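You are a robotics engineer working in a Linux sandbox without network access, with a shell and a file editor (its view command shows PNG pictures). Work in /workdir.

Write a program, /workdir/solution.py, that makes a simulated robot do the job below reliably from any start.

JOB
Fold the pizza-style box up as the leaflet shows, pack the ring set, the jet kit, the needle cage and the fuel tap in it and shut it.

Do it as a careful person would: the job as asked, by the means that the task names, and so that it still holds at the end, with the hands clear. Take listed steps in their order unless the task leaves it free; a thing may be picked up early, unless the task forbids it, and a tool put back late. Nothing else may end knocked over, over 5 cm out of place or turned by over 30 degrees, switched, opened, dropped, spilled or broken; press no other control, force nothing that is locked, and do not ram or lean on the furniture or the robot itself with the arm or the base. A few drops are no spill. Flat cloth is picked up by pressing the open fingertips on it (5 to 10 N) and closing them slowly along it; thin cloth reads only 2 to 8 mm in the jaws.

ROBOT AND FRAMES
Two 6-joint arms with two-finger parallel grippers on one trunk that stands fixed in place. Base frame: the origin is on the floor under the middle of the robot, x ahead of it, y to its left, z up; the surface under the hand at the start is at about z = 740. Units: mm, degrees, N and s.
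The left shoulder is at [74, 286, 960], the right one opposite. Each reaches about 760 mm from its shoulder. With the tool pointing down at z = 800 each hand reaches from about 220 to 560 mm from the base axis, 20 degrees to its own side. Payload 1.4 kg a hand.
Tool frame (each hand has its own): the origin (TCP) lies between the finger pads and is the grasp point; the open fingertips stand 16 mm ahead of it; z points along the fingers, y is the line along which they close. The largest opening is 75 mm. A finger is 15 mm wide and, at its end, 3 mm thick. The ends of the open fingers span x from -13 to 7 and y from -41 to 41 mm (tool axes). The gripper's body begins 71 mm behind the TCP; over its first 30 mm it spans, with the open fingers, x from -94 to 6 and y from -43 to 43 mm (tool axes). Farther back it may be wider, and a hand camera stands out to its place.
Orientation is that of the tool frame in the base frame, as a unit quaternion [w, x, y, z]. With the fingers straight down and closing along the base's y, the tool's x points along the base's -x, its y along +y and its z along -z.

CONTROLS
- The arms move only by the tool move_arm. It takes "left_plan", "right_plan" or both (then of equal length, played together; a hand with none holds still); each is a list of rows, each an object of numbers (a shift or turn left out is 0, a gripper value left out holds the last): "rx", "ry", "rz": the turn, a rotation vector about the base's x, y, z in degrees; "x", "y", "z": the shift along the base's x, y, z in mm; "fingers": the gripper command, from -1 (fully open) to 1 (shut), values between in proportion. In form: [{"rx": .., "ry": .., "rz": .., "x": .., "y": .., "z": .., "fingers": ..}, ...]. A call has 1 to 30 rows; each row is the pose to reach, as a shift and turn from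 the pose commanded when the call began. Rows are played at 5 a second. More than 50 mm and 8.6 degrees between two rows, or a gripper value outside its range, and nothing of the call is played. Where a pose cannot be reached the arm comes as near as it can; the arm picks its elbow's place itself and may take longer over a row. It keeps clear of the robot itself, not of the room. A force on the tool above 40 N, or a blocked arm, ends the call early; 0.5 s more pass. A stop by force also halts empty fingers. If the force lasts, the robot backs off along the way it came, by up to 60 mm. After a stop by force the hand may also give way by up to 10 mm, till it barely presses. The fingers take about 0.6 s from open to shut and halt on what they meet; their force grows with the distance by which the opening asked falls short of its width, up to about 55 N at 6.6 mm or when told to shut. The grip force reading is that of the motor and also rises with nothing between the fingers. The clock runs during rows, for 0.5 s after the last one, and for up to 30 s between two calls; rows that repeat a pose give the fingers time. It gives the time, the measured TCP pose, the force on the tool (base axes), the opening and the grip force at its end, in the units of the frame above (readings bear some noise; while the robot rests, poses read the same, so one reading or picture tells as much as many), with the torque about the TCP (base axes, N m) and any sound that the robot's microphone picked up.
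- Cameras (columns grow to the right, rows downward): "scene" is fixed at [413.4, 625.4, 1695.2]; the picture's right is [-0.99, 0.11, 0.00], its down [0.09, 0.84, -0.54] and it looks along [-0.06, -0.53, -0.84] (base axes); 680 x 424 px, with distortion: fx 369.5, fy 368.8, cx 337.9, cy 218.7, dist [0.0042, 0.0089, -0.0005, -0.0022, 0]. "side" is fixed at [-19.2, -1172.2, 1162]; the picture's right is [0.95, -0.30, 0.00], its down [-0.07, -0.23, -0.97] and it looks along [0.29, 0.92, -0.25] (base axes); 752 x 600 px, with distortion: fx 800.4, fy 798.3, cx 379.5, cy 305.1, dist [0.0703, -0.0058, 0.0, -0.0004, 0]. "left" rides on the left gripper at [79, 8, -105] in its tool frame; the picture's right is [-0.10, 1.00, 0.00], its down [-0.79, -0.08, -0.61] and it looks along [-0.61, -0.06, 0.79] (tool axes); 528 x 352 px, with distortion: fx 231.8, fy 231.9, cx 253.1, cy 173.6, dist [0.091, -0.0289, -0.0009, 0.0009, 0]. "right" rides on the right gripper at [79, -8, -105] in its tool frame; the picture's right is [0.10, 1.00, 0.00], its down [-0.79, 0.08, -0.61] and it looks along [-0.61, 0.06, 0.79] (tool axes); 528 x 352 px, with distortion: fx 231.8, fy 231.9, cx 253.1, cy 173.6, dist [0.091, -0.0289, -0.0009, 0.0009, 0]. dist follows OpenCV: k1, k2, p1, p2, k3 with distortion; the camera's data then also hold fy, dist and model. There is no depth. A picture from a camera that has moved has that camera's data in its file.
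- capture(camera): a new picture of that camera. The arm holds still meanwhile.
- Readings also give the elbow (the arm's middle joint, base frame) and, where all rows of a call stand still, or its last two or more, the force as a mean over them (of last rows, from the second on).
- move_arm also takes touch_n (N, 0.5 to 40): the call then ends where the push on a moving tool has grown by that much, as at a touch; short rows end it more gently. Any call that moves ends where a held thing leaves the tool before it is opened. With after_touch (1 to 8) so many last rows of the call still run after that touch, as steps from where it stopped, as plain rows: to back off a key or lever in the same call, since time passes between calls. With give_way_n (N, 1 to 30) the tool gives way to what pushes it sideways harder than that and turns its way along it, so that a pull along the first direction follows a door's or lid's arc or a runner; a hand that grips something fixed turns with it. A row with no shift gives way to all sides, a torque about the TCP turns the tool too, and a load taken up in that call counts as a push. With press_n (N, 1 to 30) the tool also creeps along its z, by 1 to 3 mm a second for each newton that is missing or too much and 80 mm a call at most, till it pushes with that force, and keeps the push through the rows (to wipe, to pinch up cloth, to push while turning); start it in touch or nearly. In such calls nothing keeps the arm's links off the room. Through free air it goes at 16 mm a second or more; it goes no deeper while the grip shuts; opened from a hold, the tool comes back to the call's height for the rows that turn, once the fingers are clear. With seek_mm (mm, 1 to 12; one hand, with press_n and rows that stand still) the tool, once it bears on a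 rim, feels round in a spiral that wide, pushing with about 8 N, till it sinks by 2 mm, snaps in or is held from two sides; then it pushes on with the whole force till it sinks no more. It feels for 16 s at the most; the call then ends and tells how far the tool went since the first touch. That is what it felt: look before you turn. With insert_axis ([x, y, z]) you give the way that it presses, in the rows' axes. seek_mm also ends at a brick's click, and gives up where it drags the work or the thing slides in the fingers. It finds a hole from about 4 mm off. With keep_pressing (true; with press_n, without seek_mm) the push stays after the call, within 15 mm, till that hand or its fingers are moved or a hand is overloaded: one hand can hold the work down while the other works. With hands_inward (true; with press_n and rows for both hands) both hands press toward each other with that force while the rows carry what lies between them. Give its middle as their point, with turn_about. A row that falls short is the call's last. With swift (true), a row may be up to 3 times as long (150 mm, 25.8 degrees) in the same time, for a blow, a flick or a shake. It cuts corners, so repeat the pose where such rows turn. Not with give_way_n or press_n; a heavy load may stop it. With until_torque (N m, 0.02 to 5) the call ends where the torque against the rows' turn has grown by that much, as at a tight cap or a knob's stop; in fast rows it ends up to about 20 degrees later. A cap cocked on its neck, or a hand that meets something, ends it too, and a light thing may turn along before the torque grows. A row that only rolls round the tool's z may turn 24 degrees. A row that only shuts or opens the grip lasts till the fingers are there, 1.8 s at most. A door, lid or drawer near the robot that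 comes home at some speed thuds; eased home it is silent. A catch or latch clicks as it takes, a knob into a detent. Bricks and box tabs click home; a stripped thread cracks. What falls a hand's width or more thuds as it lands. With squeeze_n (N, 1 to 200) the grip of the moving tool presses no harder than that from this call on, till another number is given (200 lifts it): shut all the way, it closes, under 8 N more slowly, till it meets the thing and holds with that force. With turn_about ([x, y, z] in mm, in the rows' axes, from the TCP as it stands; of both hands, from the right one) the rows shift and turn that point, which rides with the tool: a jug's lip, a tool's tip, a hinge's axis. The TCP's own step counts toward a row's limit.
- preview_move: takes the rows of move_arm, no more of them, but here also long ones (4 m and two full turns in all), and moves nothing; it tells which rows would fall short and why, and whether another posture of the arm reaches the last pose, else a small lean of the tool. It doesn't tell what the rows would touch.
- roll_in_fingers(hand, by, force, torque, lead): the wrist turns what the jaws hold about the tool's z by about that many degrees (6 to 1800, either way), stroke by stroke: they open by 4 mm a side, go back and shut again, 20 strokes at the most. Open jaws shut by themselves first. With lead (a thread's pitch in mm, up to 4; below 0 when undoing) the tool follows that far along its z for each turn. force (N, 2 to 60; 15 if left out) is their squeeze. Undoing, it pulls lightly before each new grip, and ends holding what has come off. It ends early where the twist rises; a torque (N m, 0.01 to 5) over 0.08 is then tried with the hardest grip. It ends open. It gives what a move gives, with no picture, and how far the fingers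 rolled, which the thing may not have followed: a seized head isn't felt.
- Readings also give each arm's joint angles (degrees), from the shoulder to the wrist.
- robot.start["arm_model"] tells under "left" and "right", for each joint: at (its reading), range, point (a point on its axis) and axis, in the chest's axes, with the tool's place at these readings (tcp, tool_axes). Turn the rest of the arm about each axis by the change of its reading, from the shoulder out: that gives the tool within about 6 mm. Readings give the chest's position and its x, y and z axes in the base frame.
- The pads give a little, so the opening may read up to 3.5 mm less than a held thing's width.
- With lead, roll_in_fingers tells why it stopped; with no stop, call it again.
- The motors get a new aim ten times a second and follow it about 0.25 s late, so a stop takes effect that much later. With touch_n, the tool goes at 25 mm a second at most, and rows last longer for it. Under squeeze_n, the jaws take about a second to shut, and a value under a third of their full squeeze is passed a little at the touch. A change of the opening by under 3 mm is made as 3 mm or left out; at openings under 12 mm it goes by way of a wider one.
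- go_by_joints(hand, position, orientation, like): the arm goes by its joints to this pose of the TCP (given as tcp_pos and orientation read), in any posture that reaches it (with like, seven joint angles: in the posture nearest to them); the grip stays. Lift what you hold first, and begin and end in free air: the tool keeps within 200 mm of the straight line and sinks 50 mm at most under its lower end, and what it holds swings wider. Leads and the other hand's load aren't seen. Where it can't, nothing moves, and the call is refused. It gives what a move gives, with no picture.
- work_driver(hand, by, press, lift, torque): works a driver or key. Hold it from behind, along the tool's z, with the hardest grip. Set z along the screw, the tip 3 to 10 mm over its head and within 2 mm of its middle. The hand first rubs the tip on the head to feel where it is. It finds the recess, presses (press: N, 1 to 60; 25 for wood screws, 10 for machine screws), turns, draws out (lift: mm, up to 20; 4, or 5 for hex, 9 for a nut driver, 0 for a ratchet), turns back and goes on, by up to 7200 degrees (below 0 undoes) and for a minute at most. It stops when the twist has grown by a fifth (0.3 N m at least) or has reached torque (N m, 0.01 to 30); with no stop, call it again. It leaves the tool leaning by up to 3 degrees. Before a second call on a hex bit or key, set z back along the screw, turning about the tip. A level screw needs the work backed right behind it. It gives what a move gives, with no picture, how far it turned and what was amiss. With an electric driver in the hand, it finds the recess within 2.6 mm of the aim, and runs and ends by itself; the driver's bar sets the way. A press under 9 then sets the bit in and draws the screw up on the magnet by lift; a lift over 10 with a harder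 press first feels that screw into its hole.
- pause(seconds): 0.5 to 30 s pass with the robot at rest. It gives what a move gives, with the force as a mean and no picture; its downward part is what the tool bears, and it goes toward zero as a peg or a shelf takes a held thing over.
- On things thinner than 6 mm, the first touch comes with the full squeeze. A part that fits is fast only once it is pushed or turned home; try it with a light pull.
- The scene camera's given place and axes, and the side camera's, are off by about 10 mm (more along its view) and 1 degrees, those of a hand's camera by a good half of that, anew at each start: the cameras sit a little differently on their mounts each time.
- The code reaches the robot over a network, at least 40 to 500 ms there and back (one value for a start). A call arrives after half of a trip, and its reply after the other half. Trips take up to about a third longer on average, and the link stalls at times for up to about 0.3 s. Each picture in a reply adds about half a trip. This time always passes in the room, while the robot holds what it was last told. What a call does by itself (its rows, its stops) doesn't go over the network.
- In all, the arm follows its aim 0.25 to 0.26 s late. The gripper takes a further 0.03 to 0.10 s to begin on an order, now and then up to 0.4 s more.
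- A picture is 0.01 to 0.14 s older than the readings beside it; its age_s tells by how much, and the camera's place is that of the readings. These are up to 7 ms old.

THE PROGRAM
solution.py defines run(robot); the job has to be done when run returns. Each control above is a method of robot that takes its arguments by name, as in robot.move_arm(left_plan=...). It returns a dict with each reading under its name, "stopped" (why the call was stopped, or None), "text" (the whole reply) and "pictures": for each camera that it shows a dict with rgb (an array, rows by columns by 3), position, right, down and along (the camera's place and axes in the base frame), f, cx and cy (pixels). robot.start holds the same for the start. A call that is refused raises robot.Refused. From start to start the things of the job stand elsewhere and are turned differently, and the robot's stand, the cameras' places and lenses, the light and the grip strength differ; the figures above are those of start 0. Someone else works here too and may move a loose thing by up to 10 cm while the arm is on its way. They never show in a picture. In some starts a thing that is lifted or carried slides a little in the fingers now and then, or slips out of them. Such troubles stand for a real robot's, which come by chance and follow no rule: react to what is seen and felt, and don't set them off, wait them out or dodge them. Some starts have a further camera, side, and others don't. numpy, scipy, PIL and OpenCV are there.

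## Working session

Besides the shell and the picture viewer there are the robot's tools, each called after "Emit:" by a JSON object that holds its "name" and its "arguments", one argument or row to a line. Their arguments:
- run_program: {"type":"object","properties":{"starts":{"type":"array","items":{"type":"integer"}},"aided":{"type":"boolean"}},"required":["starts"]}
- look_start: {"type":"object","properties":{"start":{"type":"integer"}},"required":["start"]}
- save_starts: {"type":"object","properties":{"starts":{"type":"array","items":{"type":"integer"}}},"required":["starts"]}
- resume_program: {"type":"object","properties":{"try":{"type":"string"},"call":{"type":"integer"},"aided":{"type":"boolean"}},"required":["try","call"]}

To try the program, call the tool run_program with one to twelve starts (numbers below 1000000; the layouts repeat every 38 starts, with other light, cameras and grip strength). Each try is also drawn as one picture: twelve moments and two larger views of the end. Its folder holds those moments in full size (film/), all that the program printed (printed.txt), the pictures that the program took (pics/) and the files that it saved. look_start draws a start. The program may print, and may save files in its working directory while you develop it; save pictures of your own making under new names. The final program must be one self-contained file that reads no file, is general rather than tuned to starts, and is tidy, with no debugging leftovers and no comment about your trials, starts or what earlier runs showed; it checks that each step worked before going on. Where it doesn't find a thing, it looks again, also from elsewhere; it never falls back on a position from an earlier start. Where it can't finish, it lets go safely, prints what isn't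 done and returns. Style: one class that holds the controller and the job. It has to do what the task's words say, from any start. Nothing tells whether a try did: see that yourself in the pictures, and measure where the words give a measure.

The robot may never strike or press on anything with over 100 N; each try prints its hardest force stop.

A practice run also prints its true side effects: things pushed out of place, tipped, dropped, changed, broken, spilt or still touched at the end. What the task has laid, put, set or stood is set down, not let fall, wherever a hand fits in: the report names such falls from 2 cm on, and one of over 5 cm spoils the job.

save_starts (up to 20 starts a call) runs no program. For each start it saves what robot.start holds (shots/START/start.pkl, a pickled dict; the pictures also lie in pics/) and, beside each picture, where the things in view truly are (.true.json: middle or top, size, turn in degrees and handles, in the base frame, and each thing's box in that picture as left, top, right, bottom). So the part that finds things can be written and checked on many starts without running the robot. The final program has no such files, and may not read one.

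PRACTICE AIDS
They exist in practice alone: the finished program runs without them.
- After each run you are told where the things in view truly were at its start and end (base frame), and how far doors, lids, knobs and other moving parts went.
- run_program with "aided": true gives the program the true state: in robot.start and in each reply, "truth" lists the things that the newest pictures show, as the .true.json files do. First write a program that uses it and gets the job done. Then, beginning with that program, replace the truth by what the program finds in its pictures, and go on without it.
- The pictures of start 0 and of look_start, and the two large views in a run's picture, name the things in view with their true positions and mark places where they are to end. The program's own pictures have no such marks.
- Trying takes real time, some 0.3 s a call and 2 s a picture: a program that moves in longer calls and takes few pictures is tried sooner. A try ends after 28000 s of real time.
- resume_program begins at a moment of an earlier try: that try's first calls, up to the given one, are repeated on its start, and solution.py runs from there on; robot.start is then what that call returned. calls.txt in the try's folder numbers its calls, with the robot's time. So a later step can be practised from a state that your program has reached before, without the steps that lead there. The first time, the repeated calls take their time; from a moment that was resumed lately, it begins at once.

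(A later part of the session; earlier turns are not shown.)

```bash
cd /workdir; cat src/h_lid.py src/i_parts.py dev.py
```

```text
    def raise_lid(self):
        """Takes the lid by its flap and stands it up with the back wall."""
        flap = self.angles()["lid flap"]
        steps = [(a, 8 * min(1, a / 40), max(flap - 20, flap - a)) for a in np.linspace(0, 64, 13)]

        def poses(grip):
            return [self.edge_grip("lid flap", *grip, f, f - 90, 16, {"back wall": wall, "lid": lid}) for wall, lid, f in steps]

        picks = 0, 6, 12
        obstacles = [self.obstacles(dict(zip(("back wall", "lid", "lid flap"), steps[i])), ["lid flap", "lid"]) for i in picks]
        options = []
        for hand, *grip in product(["left"], (-1, 1), (-30, -15, 0, 15, 30), (0,)):
            score, path = self.rate(hand, [poses(grip)[i] for i in picks], 20, obstacles)
            if score > 0:
                options.append((score - abs(grip[1]) / 10, (hand, tuple(grip))))
        hand, grip = self.choose(options, "reach the lid's flap")
        self.hold_down("right", vec(0, -45, CARD), rx(20) @ DOWN)
        self.take_wall(hand, "lid flap", grip, 30)
        self.follow(hand, poses(grip)[1:], rest=2)
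        self.follow(hand, poses(grip)[-2:4:-1])
        p, R = self.pose(hand)
        self.follow(hand, [(p - R[:, 2] * z, R) for z in (0, 0, 15, 35, 55)], 30, free=True, squeeze_n=200)
        self.expect("back wall", 25, 12)
        self.expect("lid", 3, 8)
        self.look(hand)

    def pointer(self, tip, tilt, roll):
        """The pose whose fingertips lie at a place, pointing down and by the tilt toward the lid's crease."""
        R = rx(tilt) @ rz(roll) @ DOWN
        return tip - R @ (0, 0, TIP), R

    def on_lid(self, wall, lid, reach, off):
        """The place so far along the lid from its crease and so far off its outer face."""
        middle, _, out, up = crease("lid", {"back wall": wall})
        return middle + (out * cos(lid) + up * sin(lid)) * reach + (out * sin(lid) - up * cos(lid)) * (off + CARD / 2)

    def pusher(self, total, off=0):
        wall = np.interp(total, (0, 40, 115), (0, 40, 90))
        reach = np.interp(total, (20, 45, 75, 130, 160), (148, 120, 65, 65, 115))
        tip = self.on_lid(wall, total - wall, reach, off + np.interp(total, (20, 50), (12, 3)))
        return self.pointer(tip, -np.interp(total, (25, 45, 80, 130), (58, 65, 65, 30)), 0)

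    def get_behind(self):
        total = self.angles()["back wall"] + self.angles()["lid"]
        p, R = self.pusher(total, 9)
        self.travel("left", self.nearest("left", p + (0, 45, 5), R), 0)
        self.go("left", p, R, free=True)
        return total

    def stand_lid(self):
        total = self.get_behind()
        self.follow("left", [self.pusher(a) for a in np.linspace(total, 116, 14)])
        self.follow("left", [self.pusher(a) for a in np.linspace(110, 45, 9)] + [self.pusher(40, 15)], free=True)
        self.expect("back wall", 38, 8)
        self.expect("lid", 3, 5)
        self.look("right")
        self.let_go()
        p, R = self.pose("right")
        self.follow("right", [(p + UP * 25, R), (p + (0, -10, 50), R)], rest=0)

    def clamp(self, lid, width=OPEN):
        """The pose with one fingertip on the lid and, when wide open, the other behind the back wall."""
        front = self.on_lid(90, lid, 65, 2)
        R = rx(-np.degrees(np.arccos((96 - front[1]) / OPEN)) if width == OPEN else -38) @ DOWN
        return front - R @ (0, -width / 2, TIP), R

    def shut(self):
        """Pushes the lid over while the other hand holds the box and then steers the flap in."""
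        self.holder = None
        self.get_behind()
        self.holder = "left"
        self.approach("right", *self.pointer(vec(0, -115, 45), 50, 0), 0)
        self.go("right", *self.pointer(vec(0, -97, 36), 50, 0), free=True)
        self.follow("left", [self.pusher(a) for a in np.linspace(45, 122, 11)])
        lids, widths = (38, 44, 50, 56, 62, 68, 72), (15, 30, 45, 60, OPEN, OPEN, OPEN)
        self.follow("left", [self.clamp(*step) for step in zip(lids, widths)], widths)
        self.follow("right", [self.pointer(vec(0, y, z), tilt, 0) for y, z, tilt in ((-105, 42, 45), (-115, 55, 37), (-115, 62, 30), (-110, 62, 25))], free=True)
        self.snap("right")
        self.steer("right", [self.pointer(vec(0, y, 62), 25, 0) for y in (-100, -90, -82, -76, -74)], [0] * 5,
                   [vec(0, f, 0, 0, 0, TIP) for f in (0, 1.2, 2.4, 4, 4)], (3,))
        self.follow("left", [self.clamp(a) for a in (75, 78, 81)], load=[vec(0, 0, -f, 0, -37, TIP) for f in (3, 6, 9)])
        self.go("right", *self.pointer(vec(0, -120, 85), 25, 0), load=np.zeros(6))
        self.snap("right")
        self.follow("left", [self.clamp(a) for a in (84, 87, 90)], load=vec(0, 0, -9, 0, -37, TIP))
        self.go("right", *self.pointer(vec(0, -70, 80), 20, 0))
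        poses, loads = self.landing(self.pointer(vec(0, -70, 53), 20, 0), vec(0, 0, TIP), 14, 22)
        self.follow("right", poses, load=loads, rest=3)
        self.follow("right", [self.pointer(vec(0, -70 - z, 53 + z), 20, 0) for z in (0, 0, 10, 30, 60)], load=np.zeros(6))
        p, R = self.clamp(90)
        self.follow("left", [(p + vec(0, 0.4, 1) * z, R) for z in (0, 5, 15, 30, 60, 100, 140)], load=np.zeros(6), rest=3)
        self.holder = None
        for name, angle in (("back wall", 88), ("lid", 90), ("lid flap", 88)):
            self.expect(name, angle, 5)
        self.doubt(PLACE, (5, 8, 2))
        self.look("right")

    # ------------------------------------------------------------ the parts

    def part_grip(self, place, way, lean, level=0):
        """The pose that holds a part whose underside lies at a place, so far over the table."""
        R = rz(place[2] + way) @ ry(-lean) @ DOWN
        p = vec(*place[:2], 0) - R @ PAD
        p[2] = TABLE + level + 2 - (R @ fingertip(R, -UP))[2]
        return self.in_box(p, R)

    def sight(self, name):
        """Seeks a part in a new picture from the right hand."""
        place, score = find_part(self.view("right", self.capture("right")), name, self.table)
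        self.note("sight", name, place, round(score, 2))
        if score > SURE:
            self.parts[name] = place
        return score > SURE

    def seek(self, name):
        """Looks for a part where it was last, and then all over its half of the table."""
        places = [self.parts.pop(name)[:2] - (40, 0)] if name in self.parts else []
        for x, y in places + [(330, -300), (470, -300), (470, -120), (330, -120), (380, 30)]:
            R = rz(atan(y + 300, x - 60)) @ ry(-10) @ DOWN
            self.travel("right", self.nearest("right", *self.in_box(vec(np.clip(x, 270, 520), y, TABLE + 150), R)), OPEN)
            if self.sight(name):
                return
        raise Unfinished(f"find the {name}")

    def plan_move(self, name, targets, level):
        """How to grip a part (way, skew, lean, width) and at which of these (cost, place) targets to set it down."""
        (length, width, _), obstacles, options = PARTS[name][0], [self.obstacles({}, [name])], []
        for way, lean in product(range(0, 360, 90), range(-20, 61, 10)):
            size = length if way % 180 else width
            if level and size > width + 5:
                continue
            for skew in (0, -12, 12, -24, 24):
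                p, R = self.part_grip(self.parts[name], way + skew, lean)
                score, path = self.rate("right", [(p, R), (p + UP * 30, R), (p - R[:, 2] * 50, R)], OPEN, obstacles)
                if score > 0:
                    break
            for cost, place in targets if score > 0 else ():
                ends = []
                for swing in (0, 180) if level else (-way,):
                    p, R = self.part_grip(place, way + swing - (way % 180 if level else 0), lean, level)
                    room, end = self.rate("right", [(p, R), (p + UP * (66 if level else 30), R)], size + 10, obstacles)
                    if room > 0:
                        total = min(score, 8) + min(room, 6) - cost - abs(lean - 10) / 10 - abs(skew) / 5 - (size - width) / 3
                        ends.append((total - abs(end[0] - path[0]).max() / 60, (way + skew, lean, size, (p, R), place + (0, 0, swing * (not level)))))
                options += ends
                if ends:
                    break
        return self.choose(options, name) if options else None

    def move_part(self, name, targets, level=0, goes=6):
        """Takes a part to the first of some places that can be reached; False if none can."""
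        for _ in range(goes):
            if name not in self.parts:
                self.seek(name)
            plan, before = self.plan_move(name, targets(), level), self.parts[name]
            if plan is None:
                return False
            way, lean, size, end, place = plan
            p, R = self.part_grip(before, way, lean)
            self.travel("right", self.nearest("right", p - R[:, 2] * 55, R), OPEN)
            if not self.sight(name):
                self.seek(name)
                continue
            period = 90 if PARTS[name][0][0] == PARTS[name][0][1] else 180
            change = self.parts[name] - before
            change[2] = (change[2] + period / 2) % period - period / 2
            if np.linalg.norm(change / (25, 25, 15)) > 1:
                continue
            p, R = self.part_grip(before + change, way, lean)
            self.steer("right", [(p - R[:, 2] * z, R) for z in (42, 30, 22, 15, 9, 4, 0)], [OPEN] * 7, [np.zeros(6)] * 7, (2,))
            if -6 < self.grip("right", 0, 25) - size < 6 and self.carry(end, level):
                self.set_down(end, size)
                self.parts[name] = place
                return True
            (p, R), _ = self.pose("right"), self.grip("right", OPEN)
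            self.follow("right", [(p - R[:, 2] * z, R) for z in (15, 35, 55)], free=True)
            self.parts[name] = vec(*self.arm("right")[0][:2], before[2])
            self.seek(name)
        raise Unfinished(f"pick up the {name}")

    def carry(self, end, level):
        """Carries what the right hand holds to over a pose, low but clear of the box's walls; False if it slips out."""
        (p, R), width, goal = self.pose("right", self.aim["right"]), self.width("right"), self.nearest("right", *end)
        n = 3 + int(max(np.linalg.norm(end[0] - p) / 30, abs(goal - self.aim["right"]).max() / 7))
        poses = [(p + UP * 15, R)]
        for at, q in zip(np.linspace(p, end[0], n), np.linspace(self.aim["right"], goal, n)):
            high = np.interp(box_distance(at[:2], -90, 90), (60, 110), (66, 32)) if level else 32
            poses.append((at + UP * high, self.pose("right", q)[1]))
        self.make_room("right", [self.nearest("right", *pose) for pose in poses])
        if self.follow("right", poses, rest=2, free=True) and level:
            self.look("right")
        return abs(self.width("right") - width) < 5 and np.linalg.norm(self.pose("right")[0] - poses[-1][0]) < 110

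    def set_down(self, end, size):
        (p, R), high = end, self.pose("right")[0][2] - end[0][2]
        heights = [high, *np.arange(high - 4, 14, -12), 11, 6, 1, -2]
        self.steer("right", [(p + UP * z, R) for z in heights], [0] * len(heights), [np.zeros(6)] * len(heights), (2,))
        self.grip("right", min(size + 10, OPEN))
        p, R = self.pose("right")
        self.follow("right", [(p + UP * z, R) for z in (8, 25, 50, 75)], free=True)

    def station(self, name):
        """The place for the box that suits a stage of the work, lies on the table and keeps clear of the leaflet."""
        near, far = np.array(STATIONS[name], float)
        axes, shifts = frames(self.angles())
        rim = np.vstack([points @ R.T + shift for points, R, shift in zip(RIMS, axes, shifts)])[::3]
        options = []
        for x, swing in product(range(350, 451, 5), (0, -4, 4)):
            place = near + (far - near) * (x - near[0]) / (far[0] - near[0]) + (0, 0, swing)
            gap = cdist(rim @ rz(place[2]).T + (*place[:2], TABLE), self.leaflet).min(initial=99)
            options.append((min(gap, 40) / 2 - max(0, self.table[0] + 90 - x) / 3 - abs(x - near[0]) / 15 - abs(swing) / 2, place))
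        return max(options, key=lambda option: option[0])[1]

    def in_way(self, places):
        """How deep places lie in the room that the blank needs on its way to its first station and there."""
        depths = []
        for x, y, swing in np.linspace(self.state[PLACE], self.station("front"), 5)[1:]:
            local = (places - (x, y)) @ rz(swing)[:2, :2]
            depths.append(np.minimum(200 - abs(local[..., 0]), local[..., 1] + np.interp(abs(local[..., 0]), (130, 200), (285, 215))))
        return np.max(depths, 0)

    def free_places(self, name, cost):
        """Places where a part can stand free on the table, the cheapest first."""
        places = grid(self.table + 42, (680, 0), 15).reshape(-1, 2)
        others = [place[:2] for other, place in self.parts.items() if other != name]
        places = places[(cdist(places, np.reshape(others, (-1, 2))).min(1, initial=99) > 76) & (cdist(places, self.leaflet[:, :2]).min(1, initial=99) > 70)]
        costs = cost(places)
        return [(costs[i], vec(*places[i], atan(places[i, 1] + 300, places[i, 0] - 60))) for i in np.argsort(costs)[:40]]

    def clear_way(self):
        """Sets the parts that lie where the box is folded aside."""
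        def cost(places):
            return np.maximum(self.in_way(places) + 10, 0) / 2 + abs(np.linalg.norm(places - (60, -300), axis=1) - 300) / 60 + places[:, 1] / 100

        for name in sorted(PARTS, key=lambda n: self.parts.get(n, (0, 0))[1]):
            if name not in self.parts or self.in_way(self.parts[name][:2]) > 0:
                self.move_part(name, lambda: self.free_places(name, cost))

    def pack(self, name):
        def slot():
            origin, axes = self.box()
            return [(0, vec(*(origin + axes @ (*PARTS[name][3], 0))[:2], self.state[5] + 90))]

        def cost(places):
            return np.linalg.norm(places - self.state[:2] - (0, -260), axis=1) / 30

        if not self.move_part(name, slot, CARD) and not (self.move_part(name, lambda: self.free_places(name, cost)) and self.move_part(name, slot, CARD)):
            raise Unfinished(f"reach the {name}")
from sol import *
import sol,pickle,time,json,inspect,copy
np.set_printoptions(precision=1,suppress=True,linewidth=200)
SH={'left side':'LS','right side':'RS','left front ear':'LFE','right front ear':'RFE','left back ear':'LBE','right back ear':'RBE','front wall':'FW','wall top':'WT','inner wall':'IW','back wall':'BW','lid':'LID','left lid wing':'LW','right lid wing':'RW','lid flap':'FL'}
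def log(*a):
    with open('log.txt','a') as f: print(' '.join(' '.join(map(str,a)).split()).replace('[ ','['),file=f)
class Spy:
    def __init__(s,r): s.r=r; s.n=0; s.start=r.start; s.Refused=r.Refused; s.truth={}; s.take(r.start)
    def take(s,rep):
        s.now={t['name']:t for t in rep.get('truth',[])}; s.truth.update(s.now); return rep
    def __getattr__(s,k):
        def f(**kw):
            s.n+=1; return s.take(getattr(s.r,k)(**kw))
        return f
def outline(s,name,pic,sc=2):
    im=cv2.resize(pic['rgb'],None,fx=sc,fy=sc,interpolation=cv2.INTER_CUBIC); R,c,_=s.camera(name); A,S=s.panels()
    for P,Rp,t in zip(OUTLINES,A,S):
        Q=np.vstack([np.linspace(a,b,max(2,int(np.linalg.norm(a-b)/2))) for a,b in zip(P,np.roll(P,-1,0))])
        X=np.c_[Q,np.full(len(Q),3.*(((c-t)@Rp)[2]>1.5))]@Rp.T+t; vis=cast(A,S,c,X)[1]>.985
        for u in project(pic,X[vis&(((X-c)@R)[:,2]>20)],R,c).clip(-999,2000): cv2.circle(im,tuple(int(v) for v in ((u+.5)*sc-.5)*16),8,(255,0,0),-1,cv2.LINE_AA,4)
    return im[...,::-1]
def caller(): return next((f.function for f in inspect.stack(0)[2:] if f.function not in('follow','go','play','steer','look','fit','approach')),'')
def slim(r): return {k:v for k,v in r.items() if k not in('pictures','truth')}
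class Dev(BoxPacker):
    aid=True
    def __init__(s,robot):
        super().__init__(Spy(robot)); s.old={}; log('start',time.strftime('%H:%M:%S'))
    def tang(s,t=None):
        t=s.robot.truth if t is None else t; return {k:t['pizza-style box '+k]['now'] for k in SH if 'pizza-style box '+k in t}
    def tbox(s):
        b=s.robot.truth.get('pizza-style box'); return b and vec(*b['centre'][:2],b['yaw'])
    def usetruth(s):
        s.state[PLACE]=s.tbox(); s.cov[PLACE]=0; s.cov[:,PLACE]=0; s.cov[PLACE,PLACE]=.5
        for k,v in s.tang(s.robot.now).items(): s.expect(k,v,.5)
    def status(s):
        b=s.robot.truth.get('pizza-style box'); t=s.tang(); ch={k:v for k,v in t.items() if abs(v-s.old.get(k,0))>1.4}; s.old.update(ch); out='|'
        if b and abs(s.tbox()-s.old.get('box',0)).max()>1.5: s.old['box']=s.tbox(); out+=f" {b['centre'][0]:.0f} {b['centre'][1]:.0f} {b['yaw']:.0f}"
        if b and b['tilt']: out+=' t%d'%b['tilt']
        for k in PARTS:
            if k in s.robot.now:
                v=vec(*s.robot.now[k]['centre'],s.robot.now[k]['yaw'],s.robot.now[k]['tilt'])
                if k in s.old and abs(v-s.old[k]).max()>2.5: out+=f' {k[:4]}{v.round()}'.replace('. ',' ').replace('.]',']')
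                if k not in s.old or abs(v-s.old[k]).max()>2.5: s.old[k]=v
        return out+' '+' '.join(f'{SH[k]}={v:.0f}' for k,v in ch.items())
    def play(s,paths,*a,**k):
        tag=caller(); ok=super().play(paths,*a,**k); L=s.reply; msg=f"{s.robot.n} {L['t']:.0f}s {tag}"; B=s.box()[1]
        for h in paths:
            p,R=s.pose(h); g,G=s.pose(h,s.aim[h]); msg+=f" {h[0]}:{p.round()} e{(p-g).round()} a{turn_of(R@G.T).round()} F{(vec(*L[h+'_force'])@B).round()} w{L[h+'_width']:.0f}/{L[h+'_finger_force']:.0f} D{np.linalg.norm(s.sent[h][0]-s.reading(h)[0]):.0f}".replace('. ',' ').replace('.]',']').replace('-0 ','0 ').replace('-0]','0]')
        extra=[l[:130] for l in L['text'].split('\n') if not l.startswith(('t:','left_','right_','chest','left joints allow','right joints allow','stops so far'))]
        log(msg,s.status(),extra or ''); return ok
    def note(s,*a): log('  ',*a)
    def capture(s,name):
        pic=super().capture(name); s.shot=s.robot.n
        if name in HANDS: pickle.dump(dict(name=name,tag=caller(),pic=pic,me=s.dump(),reply=slim(s.reply),box=s.tbox(),ang=s.tang(s.robot.now),truth=s.robot.now,known=s.robot.truth),open(f'look{s.robot.n:03d}.pkl','wb'))
        return pic
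    def fit(s,name,pic,*a,**k):
        if s.aid: s.usetruth()
        before=s.pose(name)[0]; r=super().fit(name,pic,*a,**k); t=s.tang(s.robot.now)
        log(s.robot.n,' look',name[0],f'{r[0].sum()}/{r[1].sum()}','d',(s.pose(name)[0]-before).round(),*(['boxerr',(s.state[PLACE]-s.tbox()).round()] if s.tbox() is not None and not s.aid else []),*[f'{SH[k]}={s.angles()[k]:.0f}({v:.0f})' for k,v in t.items() if abs(v-s.angles()[k])>2.5],s.status())
        cv2.imwrite(f'look{s.robot.n:03d}.jpg',outline(s,name,pic,1.5)); return r
    def choose(s,options,what):
        o=super().choose(options,what); log('  choose',what,len(options),round(max(x[0] for x in options),1),*[np.round(x[0]) if isinstance(x,tuple) and np.ndim(x[0])==1 else x[:3] if isinstance(x,tuple) else round(x) if isinstance(x,float) else x for x in [*o,*getattr(o[0],'args',[])[1:2]] if isinstance(x,(str,float,int,tuple))]); return o
    def dump(s): return copy.deepcopy({k:v for k,v in s.__dict__.items() if k not in('robot','reply')})
    def mark(s,name):
        pickle.dump((s.dump(),s.robot.n,s.robot.truth,slim(s.reply)),open(f'{name}.pkl','wb')); log('MARK',name,'call',s.robot.n,f"{s.reply['t']:.0f}s",time.strftime('%H:%M:%S'),s.tbox(),*[f'{SH[k]}={v:.0f}' for k,v in s.tang().items() if abs(v)>2])
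    def load_me(s,d):
        s.__dict__.update(copy.deepcopy(d))
        if len(s.state)==50: k=np.r_[0:24,36:50]; s.state=s.state[k]; s.cov=s.cov[np.ix_(k,k)]; s.leaflet=np.zeros((0,3))
    def restore(s,f):
        d,s.robot.n,t,s.reply=pickle.load(open('/workdir/runs/'+f+'.pkl','rb')); s.load_me(d); s.robot.truth={**t,**s.robot.truth}
    def relook(s,f):
        d=pickle.load(open('/workdir/runs/'+f+'.pkl','rb')); s.load_me(d['me']); s.reply=d['reply']; s.robot.n=int(f[-3:]); s.robot.truth={**d['truth'],**s.robot.truth}; s.robot.now=d['truth']; s.fit(d['name'],d['pic'])
    def snap(s,*cams):
        for c in cams:
            pic=s.capture(c); keep=s.state.copy(),s.cov.copy(); s.usetruth(); cv2.imwrite(f'look{s.robot.n:03d}.jpg',outline(s,c,pic,1.5) if c in HANDS else pic['rgb'][...,::-1]); s.state,s.cov=keep
    def style(s,name,go):
        s.tries=getattr(s,'tries',int(s.robot.start['right_tcp_pos'][0]*10))+1; return STYLES[s.tries%len(STYLES)]
    def job(s,first=None,last=None):
        import traceback
        on=first is None
        try:
            for f in s.steps():
                on=on or f.__name__==first
                if on: f(); s.mark(f.__name__)
                if f.__name__==last: break
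            log('END ok')
        except Unfinished as e: log('END FAIL',e)
        except Exception: log('END CRASH',traceback.format_exc())
```

```bash
cd /workdir; cat src/b_vision.py; for s in 0 1 2 3 4 5 8 12 15 30; do echo "== $s"; grep -E "MARK|END|GO " runs/063_start$s/log.txt | cut -c1-170; done
```

```text
# ---------------------------------------------------------------- pictures

CAMERA_AXES = {h: turn(turn_of(np.array([[-0.098 * s, 0.995, 0], [-0.786, -0.077 * s, -0.613], [-0.61, -0.06 * s, 0.79]]).T))
               for h, s in SIDE.items()}
# Colours, as bounds on their hues less those of the table.
BLUE, BROWN, WHITE = ((-0.16, -0.05, -0.6), (0.13, 0.05, 0.45)), ((0.55, -0.03, -1), (1.1, 0.11, 0.7)), ((0.2, -0.06, 0.25), (0.56, 0.08, 9))
# name: size, the colour of the body, the colour of the label, the place in the box
PARTS = {
    "fuel tap": ((66, 46, 21), WHITE, ((1.05, 0.18, -0.3), (9, 9, 0.9)), (33, 30)),
    "jet kit": ((60, 42, 20), ((0.1, -0.1, -9), (0.45, 0.06, -0.3)), ((-9, -9, -0.7), (-0.2, -0.05, 0.3)), (-35, 32)),
    "needle cage": ((45, 40, 20), ((0.45, 0, -0.3), (0.9, 0.14, 9)), ((0.1, 0.14, -0.4), (0.85, 9, 0.7)), (37, -38)),
    "ring set": ((54, 54, 18), WHITE, ((0.6, -9, -0.6), (9, -0.15, 0.6)), (-30, -36)),
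}
FINGER_OUTLINE = np.array([(6, 23, -48.5), (6, 20, -40), (6, 15.8, -30.4), (6, 10.7, -18.3), (6, 7.8, -11), (6, 6.1, -3.2),
                           (6, 3, 15.5), (6, 0, 16.3), (-4.6, 0, 16.3), (-11, 0, 10.2), (-22, 0, -3.8), (-33, 0, -22)])


def project(pic, points, R, c):
    """Pixels of points for a camera with the axes R at c."""
    local = (points - c) @ R
    x, y = (local[..., i] / np.maximum(local[..., 2], 1e-3) for i in (0, 1))
    k1, k2, p1, p2, _ = pic["dist"]
    r2 = np.minimum(x * x + y * y, 2.6)
    g = 1 + k1 * r2 + k2 * r2 * r2
    return np.stack([(x * g + 2 * p1 * x * y + p2 * (r2 + 2 * x * x)) * pic["f"] + pic["cx"],
                     (y * g + p1 * (r2 + 2 * y * y) + 2 * p2 * x * y) * pic["fy"] + pic["cy"]], -1)


def sample(image, pixels):
    flat = pixels.reshape(len(pixels), -1, 2).astype(np.float32)
    values = cv2.remap(image, flat[..., 0], flat[..., 1], cv2.INTER_LINEAR, borderMode=cv2.BORDER_REPLICATE)
    return values.reshape(*pixels.shape[:-1], *image.shape[2:])


def peaks(values, at, span):
    """Place and height of each row's best peak, with a liking for the middle."""
    rows, best = np.arange(len(values)), np.argmax(values * np.exp(-0.5 * (at / span) ** 2), 1)
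    j = np.clip(best, 1, len(at) - 2)
    a, b, c = values[rows, j - 1], values[rows, j], values[rows, j + 1]
    shift = np.clip(0.5 * (a - c) / np.minimum(a - 2 * b + c, -1e-6), -1, 1)
    return at[j] + (at[1] - at[0]) * shift, np.where((j == best) & (b >= a) & (b >= c), b, 0)


def inside(outline, points):
    a, b = np.asarray(outline, float), np.roll(outline, -1, 0)
    x, y = points[:, :1], points[:, 1:2]
    with np.errstate(all="ignore"):
        crossed = x < a[:, 0] + (y - a[:, 1]) * (b[:, 0] - a[:, 0]) / (b[:, 1] - a[:, 1])
    return (((a[:, 1] > y) != (b[:, 1] > y)) & crossed).sum(1) % 2 == 1


def cast(axes, shifts, c, points):
    """The first panel (or -1) on each ray from c, and its distance as a share of the point's."""
    share, hit = np.full(len(points), np.inf), np.full(len(points), -1)
    for i, (R, shift) in enumerate(zip(axes, shifts)):
        eye, ray = (c - shift) @ R, (points - c) @ R
        with np.errstate(all="ignore"):
            s = (CARD * (eye[2] > CARD / 2) - eye[2]) / ray[:, 2]
            at = eye[:2] + ray[:, :2] * s[:, None]
            near = np.flatnonzero((s > 0) & (s < share) & (at > LOW[i, :2]).all(1) & (at < HIGH[i, :2]).all(1))
        near = near[inside(OUTLINES[i], at[near])]
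        for slot in SLOTS if i == 0 else ():
            near = near[~inside(slot, at[near])]
        share[near], hit[near] = s[near], i
    return hit, share


def edge_samples():
    """Points along the blank's cut edges and creases: panel, place, direction, whether on a crease."""
    rows = []
    for i, outline in [*enumerate(OUTLINES), *((0, np.array(slot[::-1], float)) for slot in SLOTS)]:
        for a, b in zip(outline, np.roll(outline, -1, 0)):
            length = np.linalg.norm(b - a)
            n = int((length - 2) / 5)
            rows += [(i, *(a + unit(b - a) * (1.5 + (k + 0.5) / n * (length - 3))), *unit(b - a), 0) for k in range(n)]
    for name in CREASES:
        _, middle, axis, outline = PANELS[name]
        ends = [(vec(*p) - middle) @ axis for p in outline if abs((vec(*p) - middle) @ (-axis[1], axis[0])) < 0.1]
        if name not in ("wall top", "inner wall"):
            rows += [(NAMES.index(name), *(middle + vec(*axis) * s), *axis, 1) for s in np.arange(min(ends) + 7, max(ends) - 6, 9)]
    rows = np.array(rows)
    return rows[:, 0].astype(int), rows[:, 1:3], rows[:, 3:5], rows[:, 5] > 0


EDGE_PANEL, EDGE_AT, EDGE_WAY, EDGE_IS_CREASE = edge_samples()
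RIMS = [np.insert(EDGE_AT[EDGE_PANEL == i], 2, CARD / 2, 1) for i in range(len(NAMES))]


def camera_mount(pic, hand, width):
    """A hand camera's axes and place in the tool frame, from the fingers' outline, and the share that fits."""
    light = cv2.GaussianBlur(np.log(pic["rgb"].astype(np.float32).max(2) + 20), (0, 0), 0.7)
    rows = []
    for s in (-1, 1):
        outline = FINGER_OUTLINE[2:-1] * (1, s, 1) + (0, s * width / 2, 0)
        for a, b in zip(outline, outline[1:]):
            n = max(3, int(np.linalg.norm(b - a) / 2))
            rows += [(*(a + (b - a) * (k + 0.5) / n), *unit(b - a), s) for k in range(n)]
    points, ways, signs = np.split(np.array(rows), [3, 6], 1)

    def pose(x):
        return turn(x[3:]) @ CAMERA_AXES[hand], vec(79, 8 * SIDE[hand], -105) + x[:3]

    def seen(x):
        u = project(pic, points, *pose(x))
        return u, unit(project(pic, points + ways, *pose(x)) - u)[:, ::-1] * (-1, 1) * signs

    grid = [np.r_[CAMERA_AXES[hand] @ d, 0, 0, 0] for d in product(*[np.arange(-12, 13, step) for step in (1.5, 1.5, 4)])]
    u, normal = np.array([project(pic, points, *pose(x)) for x in grid]), seen(np.zeros(6))[1]
    x = grid[np.argmax(np.minimum(sample(light, u + 2 * normal) - sample(light, u - 2 * normal), 0.4).sum(1))]
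    prior = np.diag(vec(6, 6, 6, 0.3, 0.3, 0.3) ** -2)
    for span in (4, 3, 2):
        (u, normal), at = seen(x), np.arange(-span - 1, span + 1.1, 0.5)
        profile = np.exp(sample(light, u[:, None] + normal[:, None] * at[:, None]))
        offset, height = peaks(profile[:, 4:] - profile[:, :-4], at[2:-2], span)
        found = u + normal * offset[:, None]
        for _ in range(3):
            miss, *nudged = (((project(pic, points, *pose(x + e)) - found) * normal).sum(1)[height > 6]
                             for e in np.vstack([np.zeros(6), np.eye(6) * 0.05]))
            J, weight = (np.array(nudged) - miss).T / 0.05, 2 / (1 + (miss / 0.7) ** 2)
            x = x - np.linalg.solve(J.T @ (J * weight[:, None]) + prior, J.T @ (weight * miss) + prior @ x)
    return pose(x), (abs(miss) < 0.8).sum() / len(points)


def own_hand_mask(pic, mount, width):
    """Where a hand camera sees its own fingers and gripper."""
    mask = np.zeros(pic["rgb"].shape[:2], np.uint8)
    shapes = [np.vstack([(6, 24, -70), FINGER_OUTLINE, (-58, 0, -40), (6, 0, -70)]) * (1, s, 1) + (0, s * width / 2, 0) for s in (-1, 1)]
    shapes.append(np.array([(6, s * y, z) for s in (-1, 1) for y, z in ((66, -66), (66, -85), (60, -100))[::s]]))
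    for shape in shapes:
        cv2.fillPoly(mask, [project(pic, shape, *mount).astype(np.int32)], 1)
    mask[315:, 60:470] = 1
    return cv2.dilate(mask, np.ones((7, 7), np.uint8))



def hues(rgb):
    """Logarithmic red over blue, green over the mean of both, and brightness."""
    r, g, b = np.moveaxis(np.log(rgb.astype(np.float32) + 10), -1, 0)
    return np.dstack([r - b, g - (r + b) / 2, (r + g + b) / 3])


def within(values, bounds):
    return ((values > bounds[0]) & (values < bounds[1])).all(-1)


def grid(low, high, step):
    """Places on the table's plane; rows run along x and columns along y."""
    return np.dstack(np.meshgrid(*(np.arange(a, b, step, float) for a, b in zip(low, high)), indexing="ij"))


def shadow(shapes, eye, z, step):
    """The outline that flat shapes cast from an eye on a level plane: a mask, and the place of its first cell."""
    flat = [(eye + (s - eye) * ((z - eye[2]) / np.minimum(s[:, 2:] - eye[2], -40)))[:, :2] for s in shapes]
    low, high = np.vstack(flat).min(0) - 5 * step, np.vstack(flat).max(0) + 5 * step
    mask = np.zeros(np.ceil((high - low) / step).astype(int), np.uint8)
    for outline in flat:
        cv2.fillPoly(mask, [np.round((outline - low)[:, ::-1] / step * 16).astype(np.int32)], 1, shift=4)
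    return mask, low


def overlap(field, mask):
    """The sum of a field under a mask, for each cell that the mask's first cell may lie on."""
    return cv2.filter2D(field.astype(np.float32), -1, mask.astype(np.float32), anchor=(0, 0), borderType=cv2.BORDER_CONSTANT)


def footprint(name, place, margin=0):
    """The corners of a part's underside, for its place (x, y, turn) on the table."""
    half = vec(*PARTS[name][0][:2], 0) / 2 + (margin, margin, 0)
    return half * np.array([(1, 1, 0), (-1, 1, 0), (-1, -1, 0), (1, -1, 0)]) @ rz(place[2]).T + (*place[:2], TABLE)


def top_view(view, places, z):
    """A view's hues at these places of a level plane, and which of them it shows."""
    pic, tones, hidden, R, c = view
    points = np.dstack([places, np.full(places.shape[:2], z)])
    u, local = project(pic, points, R, c), (points - c) @ R
    shown = (np.hypot(local[..., 0], local[..., 1]) < 1.55 * local[..., 2]) & within(u, (1, vec(*hidden.shape[::-1]) - 2))
    return sample(tones, u), shown & (sample(hidden, u) < 0.5)


def find_part(view, name, corner):
    """A part's place (x, y, turn) beyond the table's corner in a view, and how well its outline and colours fit there."""
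    size, body, label, _ = PARTS[name]
    top, best, eye = TABLE + size[2], (None, 0), view[-1]
    places = grid(corner - 10, (800, 300), 2.5)
    tones, shown = top_view(view, places, top)
    seeds = cv2.GaussianBlur((within(tones, label) & shown).astype(np.float32), (0, 0), 5)
    seeds *= np.sqrt(cv2.GaussianBlur((within(tones, body) & shown).astype(np.float32), (0, 0), 8))
    for _ in range(3):
        _, height, _, (column, row) = cv2.minMaxLoc(seeds)
        if height < 0.03:
            break
        cv2.circle(seeds, (column, row), 22, 0, -1)
        seed = places[row, column]
        near = grid(seed - 110, seed + 110, 1.5)
        tones, shown = top_view(view, near, top)
        marked = within(tones, label) * shown
        own = marked | within(tones, body)
        plain = within(tones, BLUE) | within(tones, BROWN) & ~own
        inner, outer = (0.5 + 0.5 * own - 1.5 * plain) * shown, (1.0 * plain - own) * shown

        def fit(angle, middle):
            foot = footprint(name, (*middle, angle))
            lid = foot + (0, 0, size[2])
            faces = [lid] + [np.array([foot[i - 1], foot[i], lid[i], lid[i - 1]]) for i in range(4)]
            mask, corner = shadow(faces, eye, top, 1.5)
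            ring = cv2.dilate(mask, np.ones((9, 9), np.uint8)) - mask
            score = (overlap(inner, mask) + 0.7 * overlap(outer, ring)) / (mask.sum() + 0.7 * ring.sum())
            _, score, _, (j, i) = cv2.minMaxLoc(score * np.minimum(overlap(marked, mask) / 50, 1))
            return vec(*(middle + near[i, j] - corner), angle), score

        place = max((fit(a, seed) for a in range(0, 180, 10)), key=lambda found: found[1])[0]
        best = max([best] + [fit(place[2] + a, place[:2]) for a in np.arange(-9, 10, 1.5)], key=lambda found: found[1])
    return best
== 0
MARK survey call 6 6s 12:22:33 [382. 156. 14.]
MARK clear_way call 47 87s 12:24:55 [382. 156. 14.]
GO right side style (14, -3, 4, (0.18, 0.3)) lean 0 from 0 to 21
GO right side style (52, -2.4, 4, (0.2, 0.3, 0.4)) lean 0 from 21 to 34
GO right side style (52, -2.4, 0, (0.18, 0.3)) lean 0 from 34 to 68
GO right side style (14, -3, 0, (0.18, 0.3)) lean 0 from 68 to 73
GO left side style (52, -2.4, 4, (0.2, 0.3, 0.4)) lean 0 from 0 to 23
GO left side style (52, -2.4, 0, (0.18, 0.3)) lean 0 from 23 to 39
GO left side style (14, -3, 0, (0.18, 0.3)) lean 0 from 39 to 121
MARK fold_sides call 87 188s 12:28:48 [375. -50. 10.] LS=121 RS=73
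END FAIL reach the left front ear
== 1
MARK survey call 6 6s 12:22:31 [498. 191. 9.]
MARK clear_way call 26 49s 12:23:39 [498. 191. 9.]
GO left side style (14, -3, 0, (0.18, 0.3)) lean 0 from 0 to 17
GO left side style (14, -3, 4, (0.18, 0.3)) lean 0 from 17 to 29
GO left side style (52, -2.4, 4, (0.2, 0.3, 0.4)) lean 0 from 29 to 37
GO left side style (52, -2.4, 0, (0.18, 0.3)) lean 0 from 37 to 58
GO left side style (14, -3, 0, (0.18, 0.3)) lean 0 from 58 to 68
GO left side style (14, -3, 4, (0.18, 0.3)) lean 0 from 68 to 74
GO right side style (52, -2.4, 0, (0.18, 0.3)) lean 0 from 0 to 13
GO right side style (14, -3, 0, (0.18, 0.3)) lean 0 from 13 to 30
GO right side style (14, -3, 4, (0.18, 0.3)) lean 0 from 30 to 62
GO right side style (52, -2.4, 4, (0.2, 0.3, 0.4)) lean 0 from 62 to 72
GO right side style (52, -2.4, 0, (0.18, 0.3)) lean 0 from 72 to 77
MARK fold_sides call 83 220s 12:29:42 [342. -80. -1.] LS=73 RS=77
MARK turn_front_ears call 109 280s 12:32:06 [387. -73. 5.] LS=74 RS=77 LFE=74 RFE=73
GO wall top style (14, -3, 4, (0.18, 0.3)) lean -20 from 0 to 15
GO wall top style (52, -2.4, 4, (0.2, 0.3, 0.4)) lean -20 from 15 to 26
END FAIL lock the front wall
== 2
MARK survey call 6 7s 12:21:05 [451. 95. -21.]
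MARK clear_way call 26 49s 12:22:23 [451. 95. -21.]
GO left side style (14, -3, 4, (0.18, 0.3)) lean 0 from 0 to 16
GO left side style (52, -2.4, 4, (0.2, 0.3, 0.4)) lean -10 from 16 to 22
GO left side style (52, -2.4, 0, (0.18, 0.3)) lean 10 from 22 to 32
GO left side style (14, -3, 0, (0.18, 0.3)) lean 0 from 32 to 38
GO left side style (14, -3, 4, (0.18, 0.3)) lean 0 from 38 to 59
GO left side style (52, -2.4, 4, (0.2, 0.3, 0.4)) lean 0 from 59 to 68
GO left side style (52, -2.4, 0, (0.18, 0.3)) lean 0 from 68 to 72
GO left side style (14, -3, 0, (0.18, 0.3)) lean 0 from 72 to 72
GO left side style (14, -3, 4, (0.18, 0.3)) lean 10 from 72 to 75
GO right side style (52, -2.4, 0, (0.18, 0.3)) lean 0 from 0 to 20
GO right side style (14, -3, 0, (0.18, 0.3)) lean 0 from 20 to 32
GO right side style (14, -3, 4, (0.18, 0.3)) lean 0 from 32 to 69
GO right side style (52, -2.4, 4, (0.2, 0.3, 0.4)) lean 0 from 69 to 75
MARK fold_sides call 96 234s 12:29:39 [347. -89. 0.] LS=75 RS=75
MARK turn_front_ears call 123 299s 12:32:35 [387. -76. 5.] LS=76 RS=76 LFE=74 RFE=73
GO wall top style (14, -3, 0, (0.18, 0.3)) lean -20 from 0 to 13
GO wall top style (14, -3, 4, (0.18, 0.3)) lean -20 from 13 to 23
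MARK fold_front call 195 440s 12:37:44 [382. -75. 4.] LS=89 RS=76 LFE=90 RFE=90 FW=89 WT=86 IW=93
END FAIL turn in the right back ear
== 3
MARK survey call 6 6s 12:21:04 [387. 59. 18.]
MARK clear_way call 40 76s 12:23:13 [387. 59. 18.]
GO left side style (14, -3, 4, (0.18, 0.3)) lean 0 from 0 to 21
GO left side style (52, -2.4, 4, (0.2, 0.3, 0.4)) lean 0 from 21 to 35
GO left side style (52, -2.4, 0, (0.18, 0.3)) lean 0 from 35 to 69
GO left side style (14, -3, 0, (0.18, 0.3)) lean 0 from 69 to 74
GO right side style (52, -2.4, 4, (0.2, 0.3, 0.4)) lean 0 from 0 to 4
GO right side style (52, -2.4, 0, (0.18, 0.3)) lean 0 from 4 to 20
GO right side style (14, -3, 0, (0.18, 0.3)) lean 0 from 20 to 34
GO right side style (14, -3, 4, (0.18, 0.3)) lean 0 from 34 to 67
GO right side style (52, -2.4, 4, (0.2, 0.3, 0.4)) lean 0 from 67 to 67
GO right side style (52, -2.4, 0, (0.18, 0.3)) lean 0 from 67 to 68
GO right side style (14, -3, 0, (0.18, 0.3)) lean 10 from 68 to 109
MARK fold_sides call 97 226s 12:29:12 [294. -72. 4.] LS=73 RS=109
END FAIL move the box
== 4
MARK survey call 6 6s 12:21:04 [392. 143. 14.]
END FAIL pick up the needle cage
== 5
MARK survey call 6 5s 12:21:42 [305. 200. -12.]
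MARK clear_way call 46 83s 12:23:54 [305. 200. -12.]
GO right side style (14, -3, 4, (0.18, 0.3)) lean 0 from 0 to 12
GO right side style (52, -2.4, 4, (0.2, 0.3, 0.4)) lean 0 from 12 to 26
GO right side style (52, -2.4, 0, (0.18, 0.3)) lean 0 from 26 to 40
GO right side style (14, -3, 0, (0.18, 0.3)) lean 0 from 40 to 109
GO left side style (52, -2.4, 4, (0.2, 0.3, 0.4)) lean 0 from 0 to 21
GO left side style (52, -2.4, 0, (0.18, 0.3)) lean 0 from 21 to 36
GO left side style (14, -3, 0, (0.18, 0.3)) lean 0 from 36 to 64
GO left side style (14, -3, 4, (0.18, 0.3)) lean 0 from 64 to 68
GO left side style (52, -2.4, 4, (0.2, 0.3, 0.4)) lean 0 from 68 to 68
GO left side style (52, -2.4, 0, (0.18, 0.3)) lean 0 from 68 to 72
GO left side style (14, -3, 0, (0.18, 0.3)) lean 0 from 72 to 75
MARK fold_sides call 114 238s 12:29:50 [425. -36. 13.] LS=75 RS=57
MARK turn_front_ears call 140 294s 12:32:11 [364. -52. 11.] LS=76 RS=58 LFE=73 RFE=73
GO wall top style (52, -2.4, 4, (0.2, 0.3, 0.4)) lean 0 from 0 to 1
GO wall top style (52, -2.4, 0, (0.18, 0.3)) lean 0 from 1 to 2
GO wall top style (14, -3, 0, (0.18, 0.3)) lean 0 from 2 to 1
GO wall top style (14, -3, 4, (0.18, 0.3)) lean 0 from 1 to 15
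GO wall top style (52, -2.4, 4, (0.2, 0.3, 0.4)) lean 0 from 15 to 29
END FAIL lock the front wall
== 8
MARK survey call 6 5s 12:21:49 [395. 116. -2.]
MARK clear_way call 53 102s 12:24:34 [395. 116. -2.]
GO left side style (52, -2.4, 0, (0.18, 0.3)) lean 0 from 0 to 23
GO left side style (14, -3, 0, (0.18, 0.3)) lean 0 from 23 to 40
GO left side style (14, -3, 4, (0.18, 0.3)) lean 0 from 40 to 67
GO left side style (52, -2.4, 4, (0.2, 0.3, 0.4)) lean 0 from 67 to 73
GO right side style (14, -3, 0, (0.18, 0.3)) lean 0 from 0 to 18
GO right side style (14, -3, 4, (0.18, 0.3)) lean 0 from 18 to 9
GO right side style (52, -2.4, 4, (0.2, 0.3, 0.4)) lean 0 from 9 to 29
GO right side style (52, -2.4, 0, (0.18, 0.3)) lean 0 from 29 to 68
GO right side style (14, -3, 0, (0.18, 0.3)) lean 0 from 68 to 75
MARK fold_sides call 102 228s 12:29:20 [332. -73. 6.] LS=72 RS=75
MARK turn_front_ears call 128 288s 12:31:46 [365. -56. 10.] LS=74 RS=75 LFE=73 RFE=73
GO wall top style (52, -2.4, 4, (0.2, 0.3, 0.4)) lean -10 from 0 to 19
GO wall top style (52, -2.4, 0, (0.18, 0.3)) lean -10 from 19 to 30
END FAIL lock the front wall
== 12
MARK survey call 6 6s 12:21:44 [408. 90. -20.]
MARK clear_way call 77 163s 12:26:12 [408. 90. -20.]
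GO left side style (14, -3, 4, (0.18, 0.3)) lean -10 from 0 to 21
GO left side style (52, -2.4, 4, (0.2, 0.3, 0.4)) lean -10 from 21 to 36
GO left side style (52, -2.4, 0, (0.18, 0.3)) lean -10 from 36 to 66
GO left side style (14, -3, 0, (0.18, 0.3)) lean -10 from 66 to 73
GO right side style (52, -2.4, 4, (0.2, 0.3, 0.4)) lean 0 from 0 to 17
GO right side style (52, -2.4, 0, (0.18, 0.3)) lean 0 from 17 to 34
GO right side style (14, -3, 0, (0.18, 0.3)) lean 0 from 34 to 68
GO right side style (14, -3, 4, (0.18, 0.3)) lean 0 from 68 to 75
MARK fold_sides call 122 291s 12:30:52 [323. -63. 3.] LS=72 RS=75
MARK turn_front_ears call 149 361s 12:33:35 [373. -52. 8.] LS=74 RS=75 LFE=74 RFE=74
GO wall top style (52, -2.4, 0, (0.18, 0.3)) lean -20 from 0 to 18
GO wall top style (14, -3, 0, (0.18, 0.3)) lean -20 from 18 to 32
END FAIL lock the front wall
== 15
MARK survey call 6 5s 12:21:46 [545. 153. 25.]
END FAIL pick up the needle cage
== 30
MARK survey call 9 10s 12:21:07 [430. 302. -38.]
MARK clear_way call 53 95s 12:23:44 [430. 302. -38.]
GO left side style (52, -2.4, 4, (0.2, 0.3, 0.4)) lean 0 from 0 to 21
GO left side style (52, -2.4, 0, (0.18, 0.3)) lean 0 from 21 to 33
GO left side style (14, -3, 0, (0.18, 0.3)) lean 0 from 33 to 49
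GO left side style (14, -3, 4, (0.18, 0.3)) lean 0 from 49 to 73
GO left side style (52, -2.4, 4, (0.2, 0.3, 0.4)) lean 0 from 73 to 77
GO right side style (14, -3, 0, (0.18, 0.3)) lean 0 from 0 to 19
GO right side style (14, -3, 4, (0.18, 0.3)) lean 0 from 19 to 29
GO right side style (52, -2.4, 4, (0.2, 0.3, 0.4)) lean 0 from 29 to 66
GO right side style (52, -2.4, 0, (0.18, 0.3)) lean 0 from 66 to 71
GO right side style (14, -3, 0, (0.18, 0.3)) lean 0 from 71 to 74
MARK fold_sides call 115 258s 12:30:22 [305. -70. -3.] LS=76 RS=74
MARK turn_front_ears call 141 314s 12:32:58 [366. -57. 10.] LS=77 RS=74 LFE=73 RFE=73
GO wall top style (52, -2.4, 4, (0.2, 0.3, 0.4)) lean -20 from 0 to 20
GO wall top style (52, -2.4, 0, (0.18, 0.3)) lean -20 from 20 to 33
END FAIL lock the front wall
```

```bash
cd /workdir; awk '/GO left side style \(52, -2.4, 0/{f=1} f' runs/063_start0/log.txt | cut -c1-220 | head -48
```

```text
GO left side style (52, -2.4, 0, (0.18, 0.3)) lean 0 from 23 to 39
choose reach the left side 45 18.3 right -1 0 0 33
84 184s fold_flat r:[-90 0 18] e[2 -1 -1] a[-1 -1 1] F[-4 -2 20] w65/3 D48 | LS=44
85 188s fold_flat r:[-58 -1 23] e[3 -2 -2] a[0 -1 2] F[-3 1 25] w19/6 D81 | LS=136
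86 188s fold_flat r:[-63 -4 26] e[0 -1 0] a[0 0 0] F[1 1 4] w22/2 D0 | LS=121 ['stopped in row 1 (right hand): the force on the tool passed its limit at 40 N (the readings are from after the stop); the commande']
87 look r 10/24 d [2. 0. -4.] |
GO left side style (14, -3, 0, (0.18, 0.3)) lean 0 from 39 to 121
MARK fold_sides call 87 188s 12:28:48 [375. -50. 10.] LS=121 RS=73
choose reach the right front ear 8 34.9 (1, 0, 141.66666666666669) 66
88 195s travel r:[-132 -331 188] e[3 1 -2] a[-1 0 1] F[3 -2 2] w17/0 D7 | 422 -289 -14 t5 LS=64 BW=2
89 198s travel l:[-50 173 35] e[-6 3 -1] a[1 1 -1] F[0 -1 2] w0/40 D8 | t5 LID=3
90 200s hold_down l:[-45 170 14] e[-1 0 -5] a[0 0 0] F[2 -3 15] w0/40 D29 | t5
91 204s travel r:[101 -124 72] e[0 2 -10] a[0 -1 1] F[-4 -1 2] w34/0 D12 | t5
92 look r 30/155 d [-2. 3. 5.] | t5
choose reach the right front ear 8 38.2 (1, 0, 141.66666666666669) 305
93 209s travel r:[107 -130 83] e[5 -4 1] a[1 -1 -1] F[0 1 2] w34/0 D14 | t5
94 look r 37/161 d [1. -1. 0.] | t5
95 211s turn_ear r:[104 -124 52] e[3 2 4] a[0 0 0] F[1 1 3] w34/0 D14 | t5
97 218s turn_ear r:[60 -61 52] e[-5 -3 1] a[0 1 3] F[7 1 -1] w3/30 D13 | 457 -268 -34 t9 need[393 -399 750 160 0] RS=84 RFE=119 FW=2 BW=-8
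98 221s turn_ear r:[47 -92 53] e[-3 3 2] a[0 1 0] F[-8 0 1] w2/29 D7 | 453 -268 -34 t5 RS=76 RFE=61 BW=3
99 223s turn_ear r:[50 -93 113] e[3 -1 4] a[0 0 0] F[-1 0 -3] w26/0 D12 | t5 RS=74
100 look r 70/181 d [-8. -2. -2.] | t5
choose reach the right front ear 4 39.6 (1, 0, 141.66666666666669) 296
101 225s travel r:[69 -105 89] e[0 2 -3] a[0 0 0] F[-8 -4 0] w34/0 D8 | t5
102 look r 56/149 d [-3. -3. -1.] | t5
103 227s turn_ear r:[70 -109 58] e[1 -2 0] a[0 0 0] F[1 -1 2] w34/0 D13 | t5
105 233s turn_ear r:[49 -71 53] e[-16 -12 2] a[-2 2 8] F[6 0 0] w4/34 D25 | 457 -253 -37 t23 need[379 -376 750 158 0] ring[322 -418 749 78 0] RS=92 RFE=121 WT=3 BW=-11
106 236s turn_ear r:[45 -92 55] e[-5 3 4] a[0 1 -1] F[-6 -2 2] w2/28 D8 | 443 -251 -37 t5 need[374 -379 751 157 2] RS=70 RFE=75 WT=1 BW=3
107 238s turn_ear r:[45 -92 113] e[0 -1 3] a[0 0 0] F[-1 -1 -3] w26/0 D12 | t5 RFE=67
108 look r 74/149 d [-2. 2. -0.] | t5
choose reach the right front ear 4 39.5 (1, 0, 141.66666666666669) 276
109 241s travel r:[71 -103 93] e[0 0 0] a[0 0 0] F[1 0 3] w34/0 D11 | t5
110 look r 69/142 d [-1. -1. -0.] | t5
111 242s turn_ear r:[71 -104 60] e[0 -1 1] a[0 0 0] F[2 0 3] w34/0 D12 | t5
113 248s turn_ear r:[59 -71 52] e[-6 -13 1] a[-3 0 5] F[4 1 1] w3/30 D17 | 449 -242 -39 t21 need[364 -358 750 152 0] RS=92 RFE=129 WT=5 IW=3 BW=-12
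114 251s turn_ear r:[48 -91 55] e[-2 4 4] a[1 1 -1] F[-7 -3 2] w2/28 D8 | 435 -235 -39 t5 need[356 -358 750 151 1] RS=71 RFE=76 WT=1 IW=1 BW=3
115 253s turn_ear r:[48 -92 113] e[0 -1 2] a[0 0 0] F[0 0 -3] w26/0 D12 | t5 RFE=71
116 look r 78/146 d [1. 1. -0.] | t5
choose reach the right front ear 5 39.5 (1, 0, 141.66666666666669) 259
117 256s travel r:[67 -101 90] e[-2 0 -3] a[0 0 0] F[1 -1 2] w34/0 D8 | t5
118 look r 65/131 d [-1. -1. -1.] | t5
119 257s turn_ear r:[69 -101 59] e[0 0 0] a[0 0 0] F[0 0 4] w34/0 D11 | t5
121 263s turn_ear r:[59 -72 52] e[-5 -13 1] a[-3 0 4] F[6 2 1] w3/30 D17 | 440 -228 -41 t20 need[349 -342 750 148 0] RS=92 RFE=130 WT=7 IW=5 BW=-11
122 265s turn_ear r:[49 -91 55] e[0 4 4] a[1 0 -1] F[-5 -3 3] w2/28 D8 | 428 -220 -41 t5 need[344 -341 750 148 0] ring[319 -416 749 78 0] RS=73 RFE=76 WT=1 IW=1
123 268s turn_ear r:[51 -90 114] e[2 0 3] a[0 0 0] F[-1 -1 -2] w26/0 D10 | t5 RFE=74
124 look r 89/141 d [1. 1. -0.] | t5
END FAIL reach the left front ear
```

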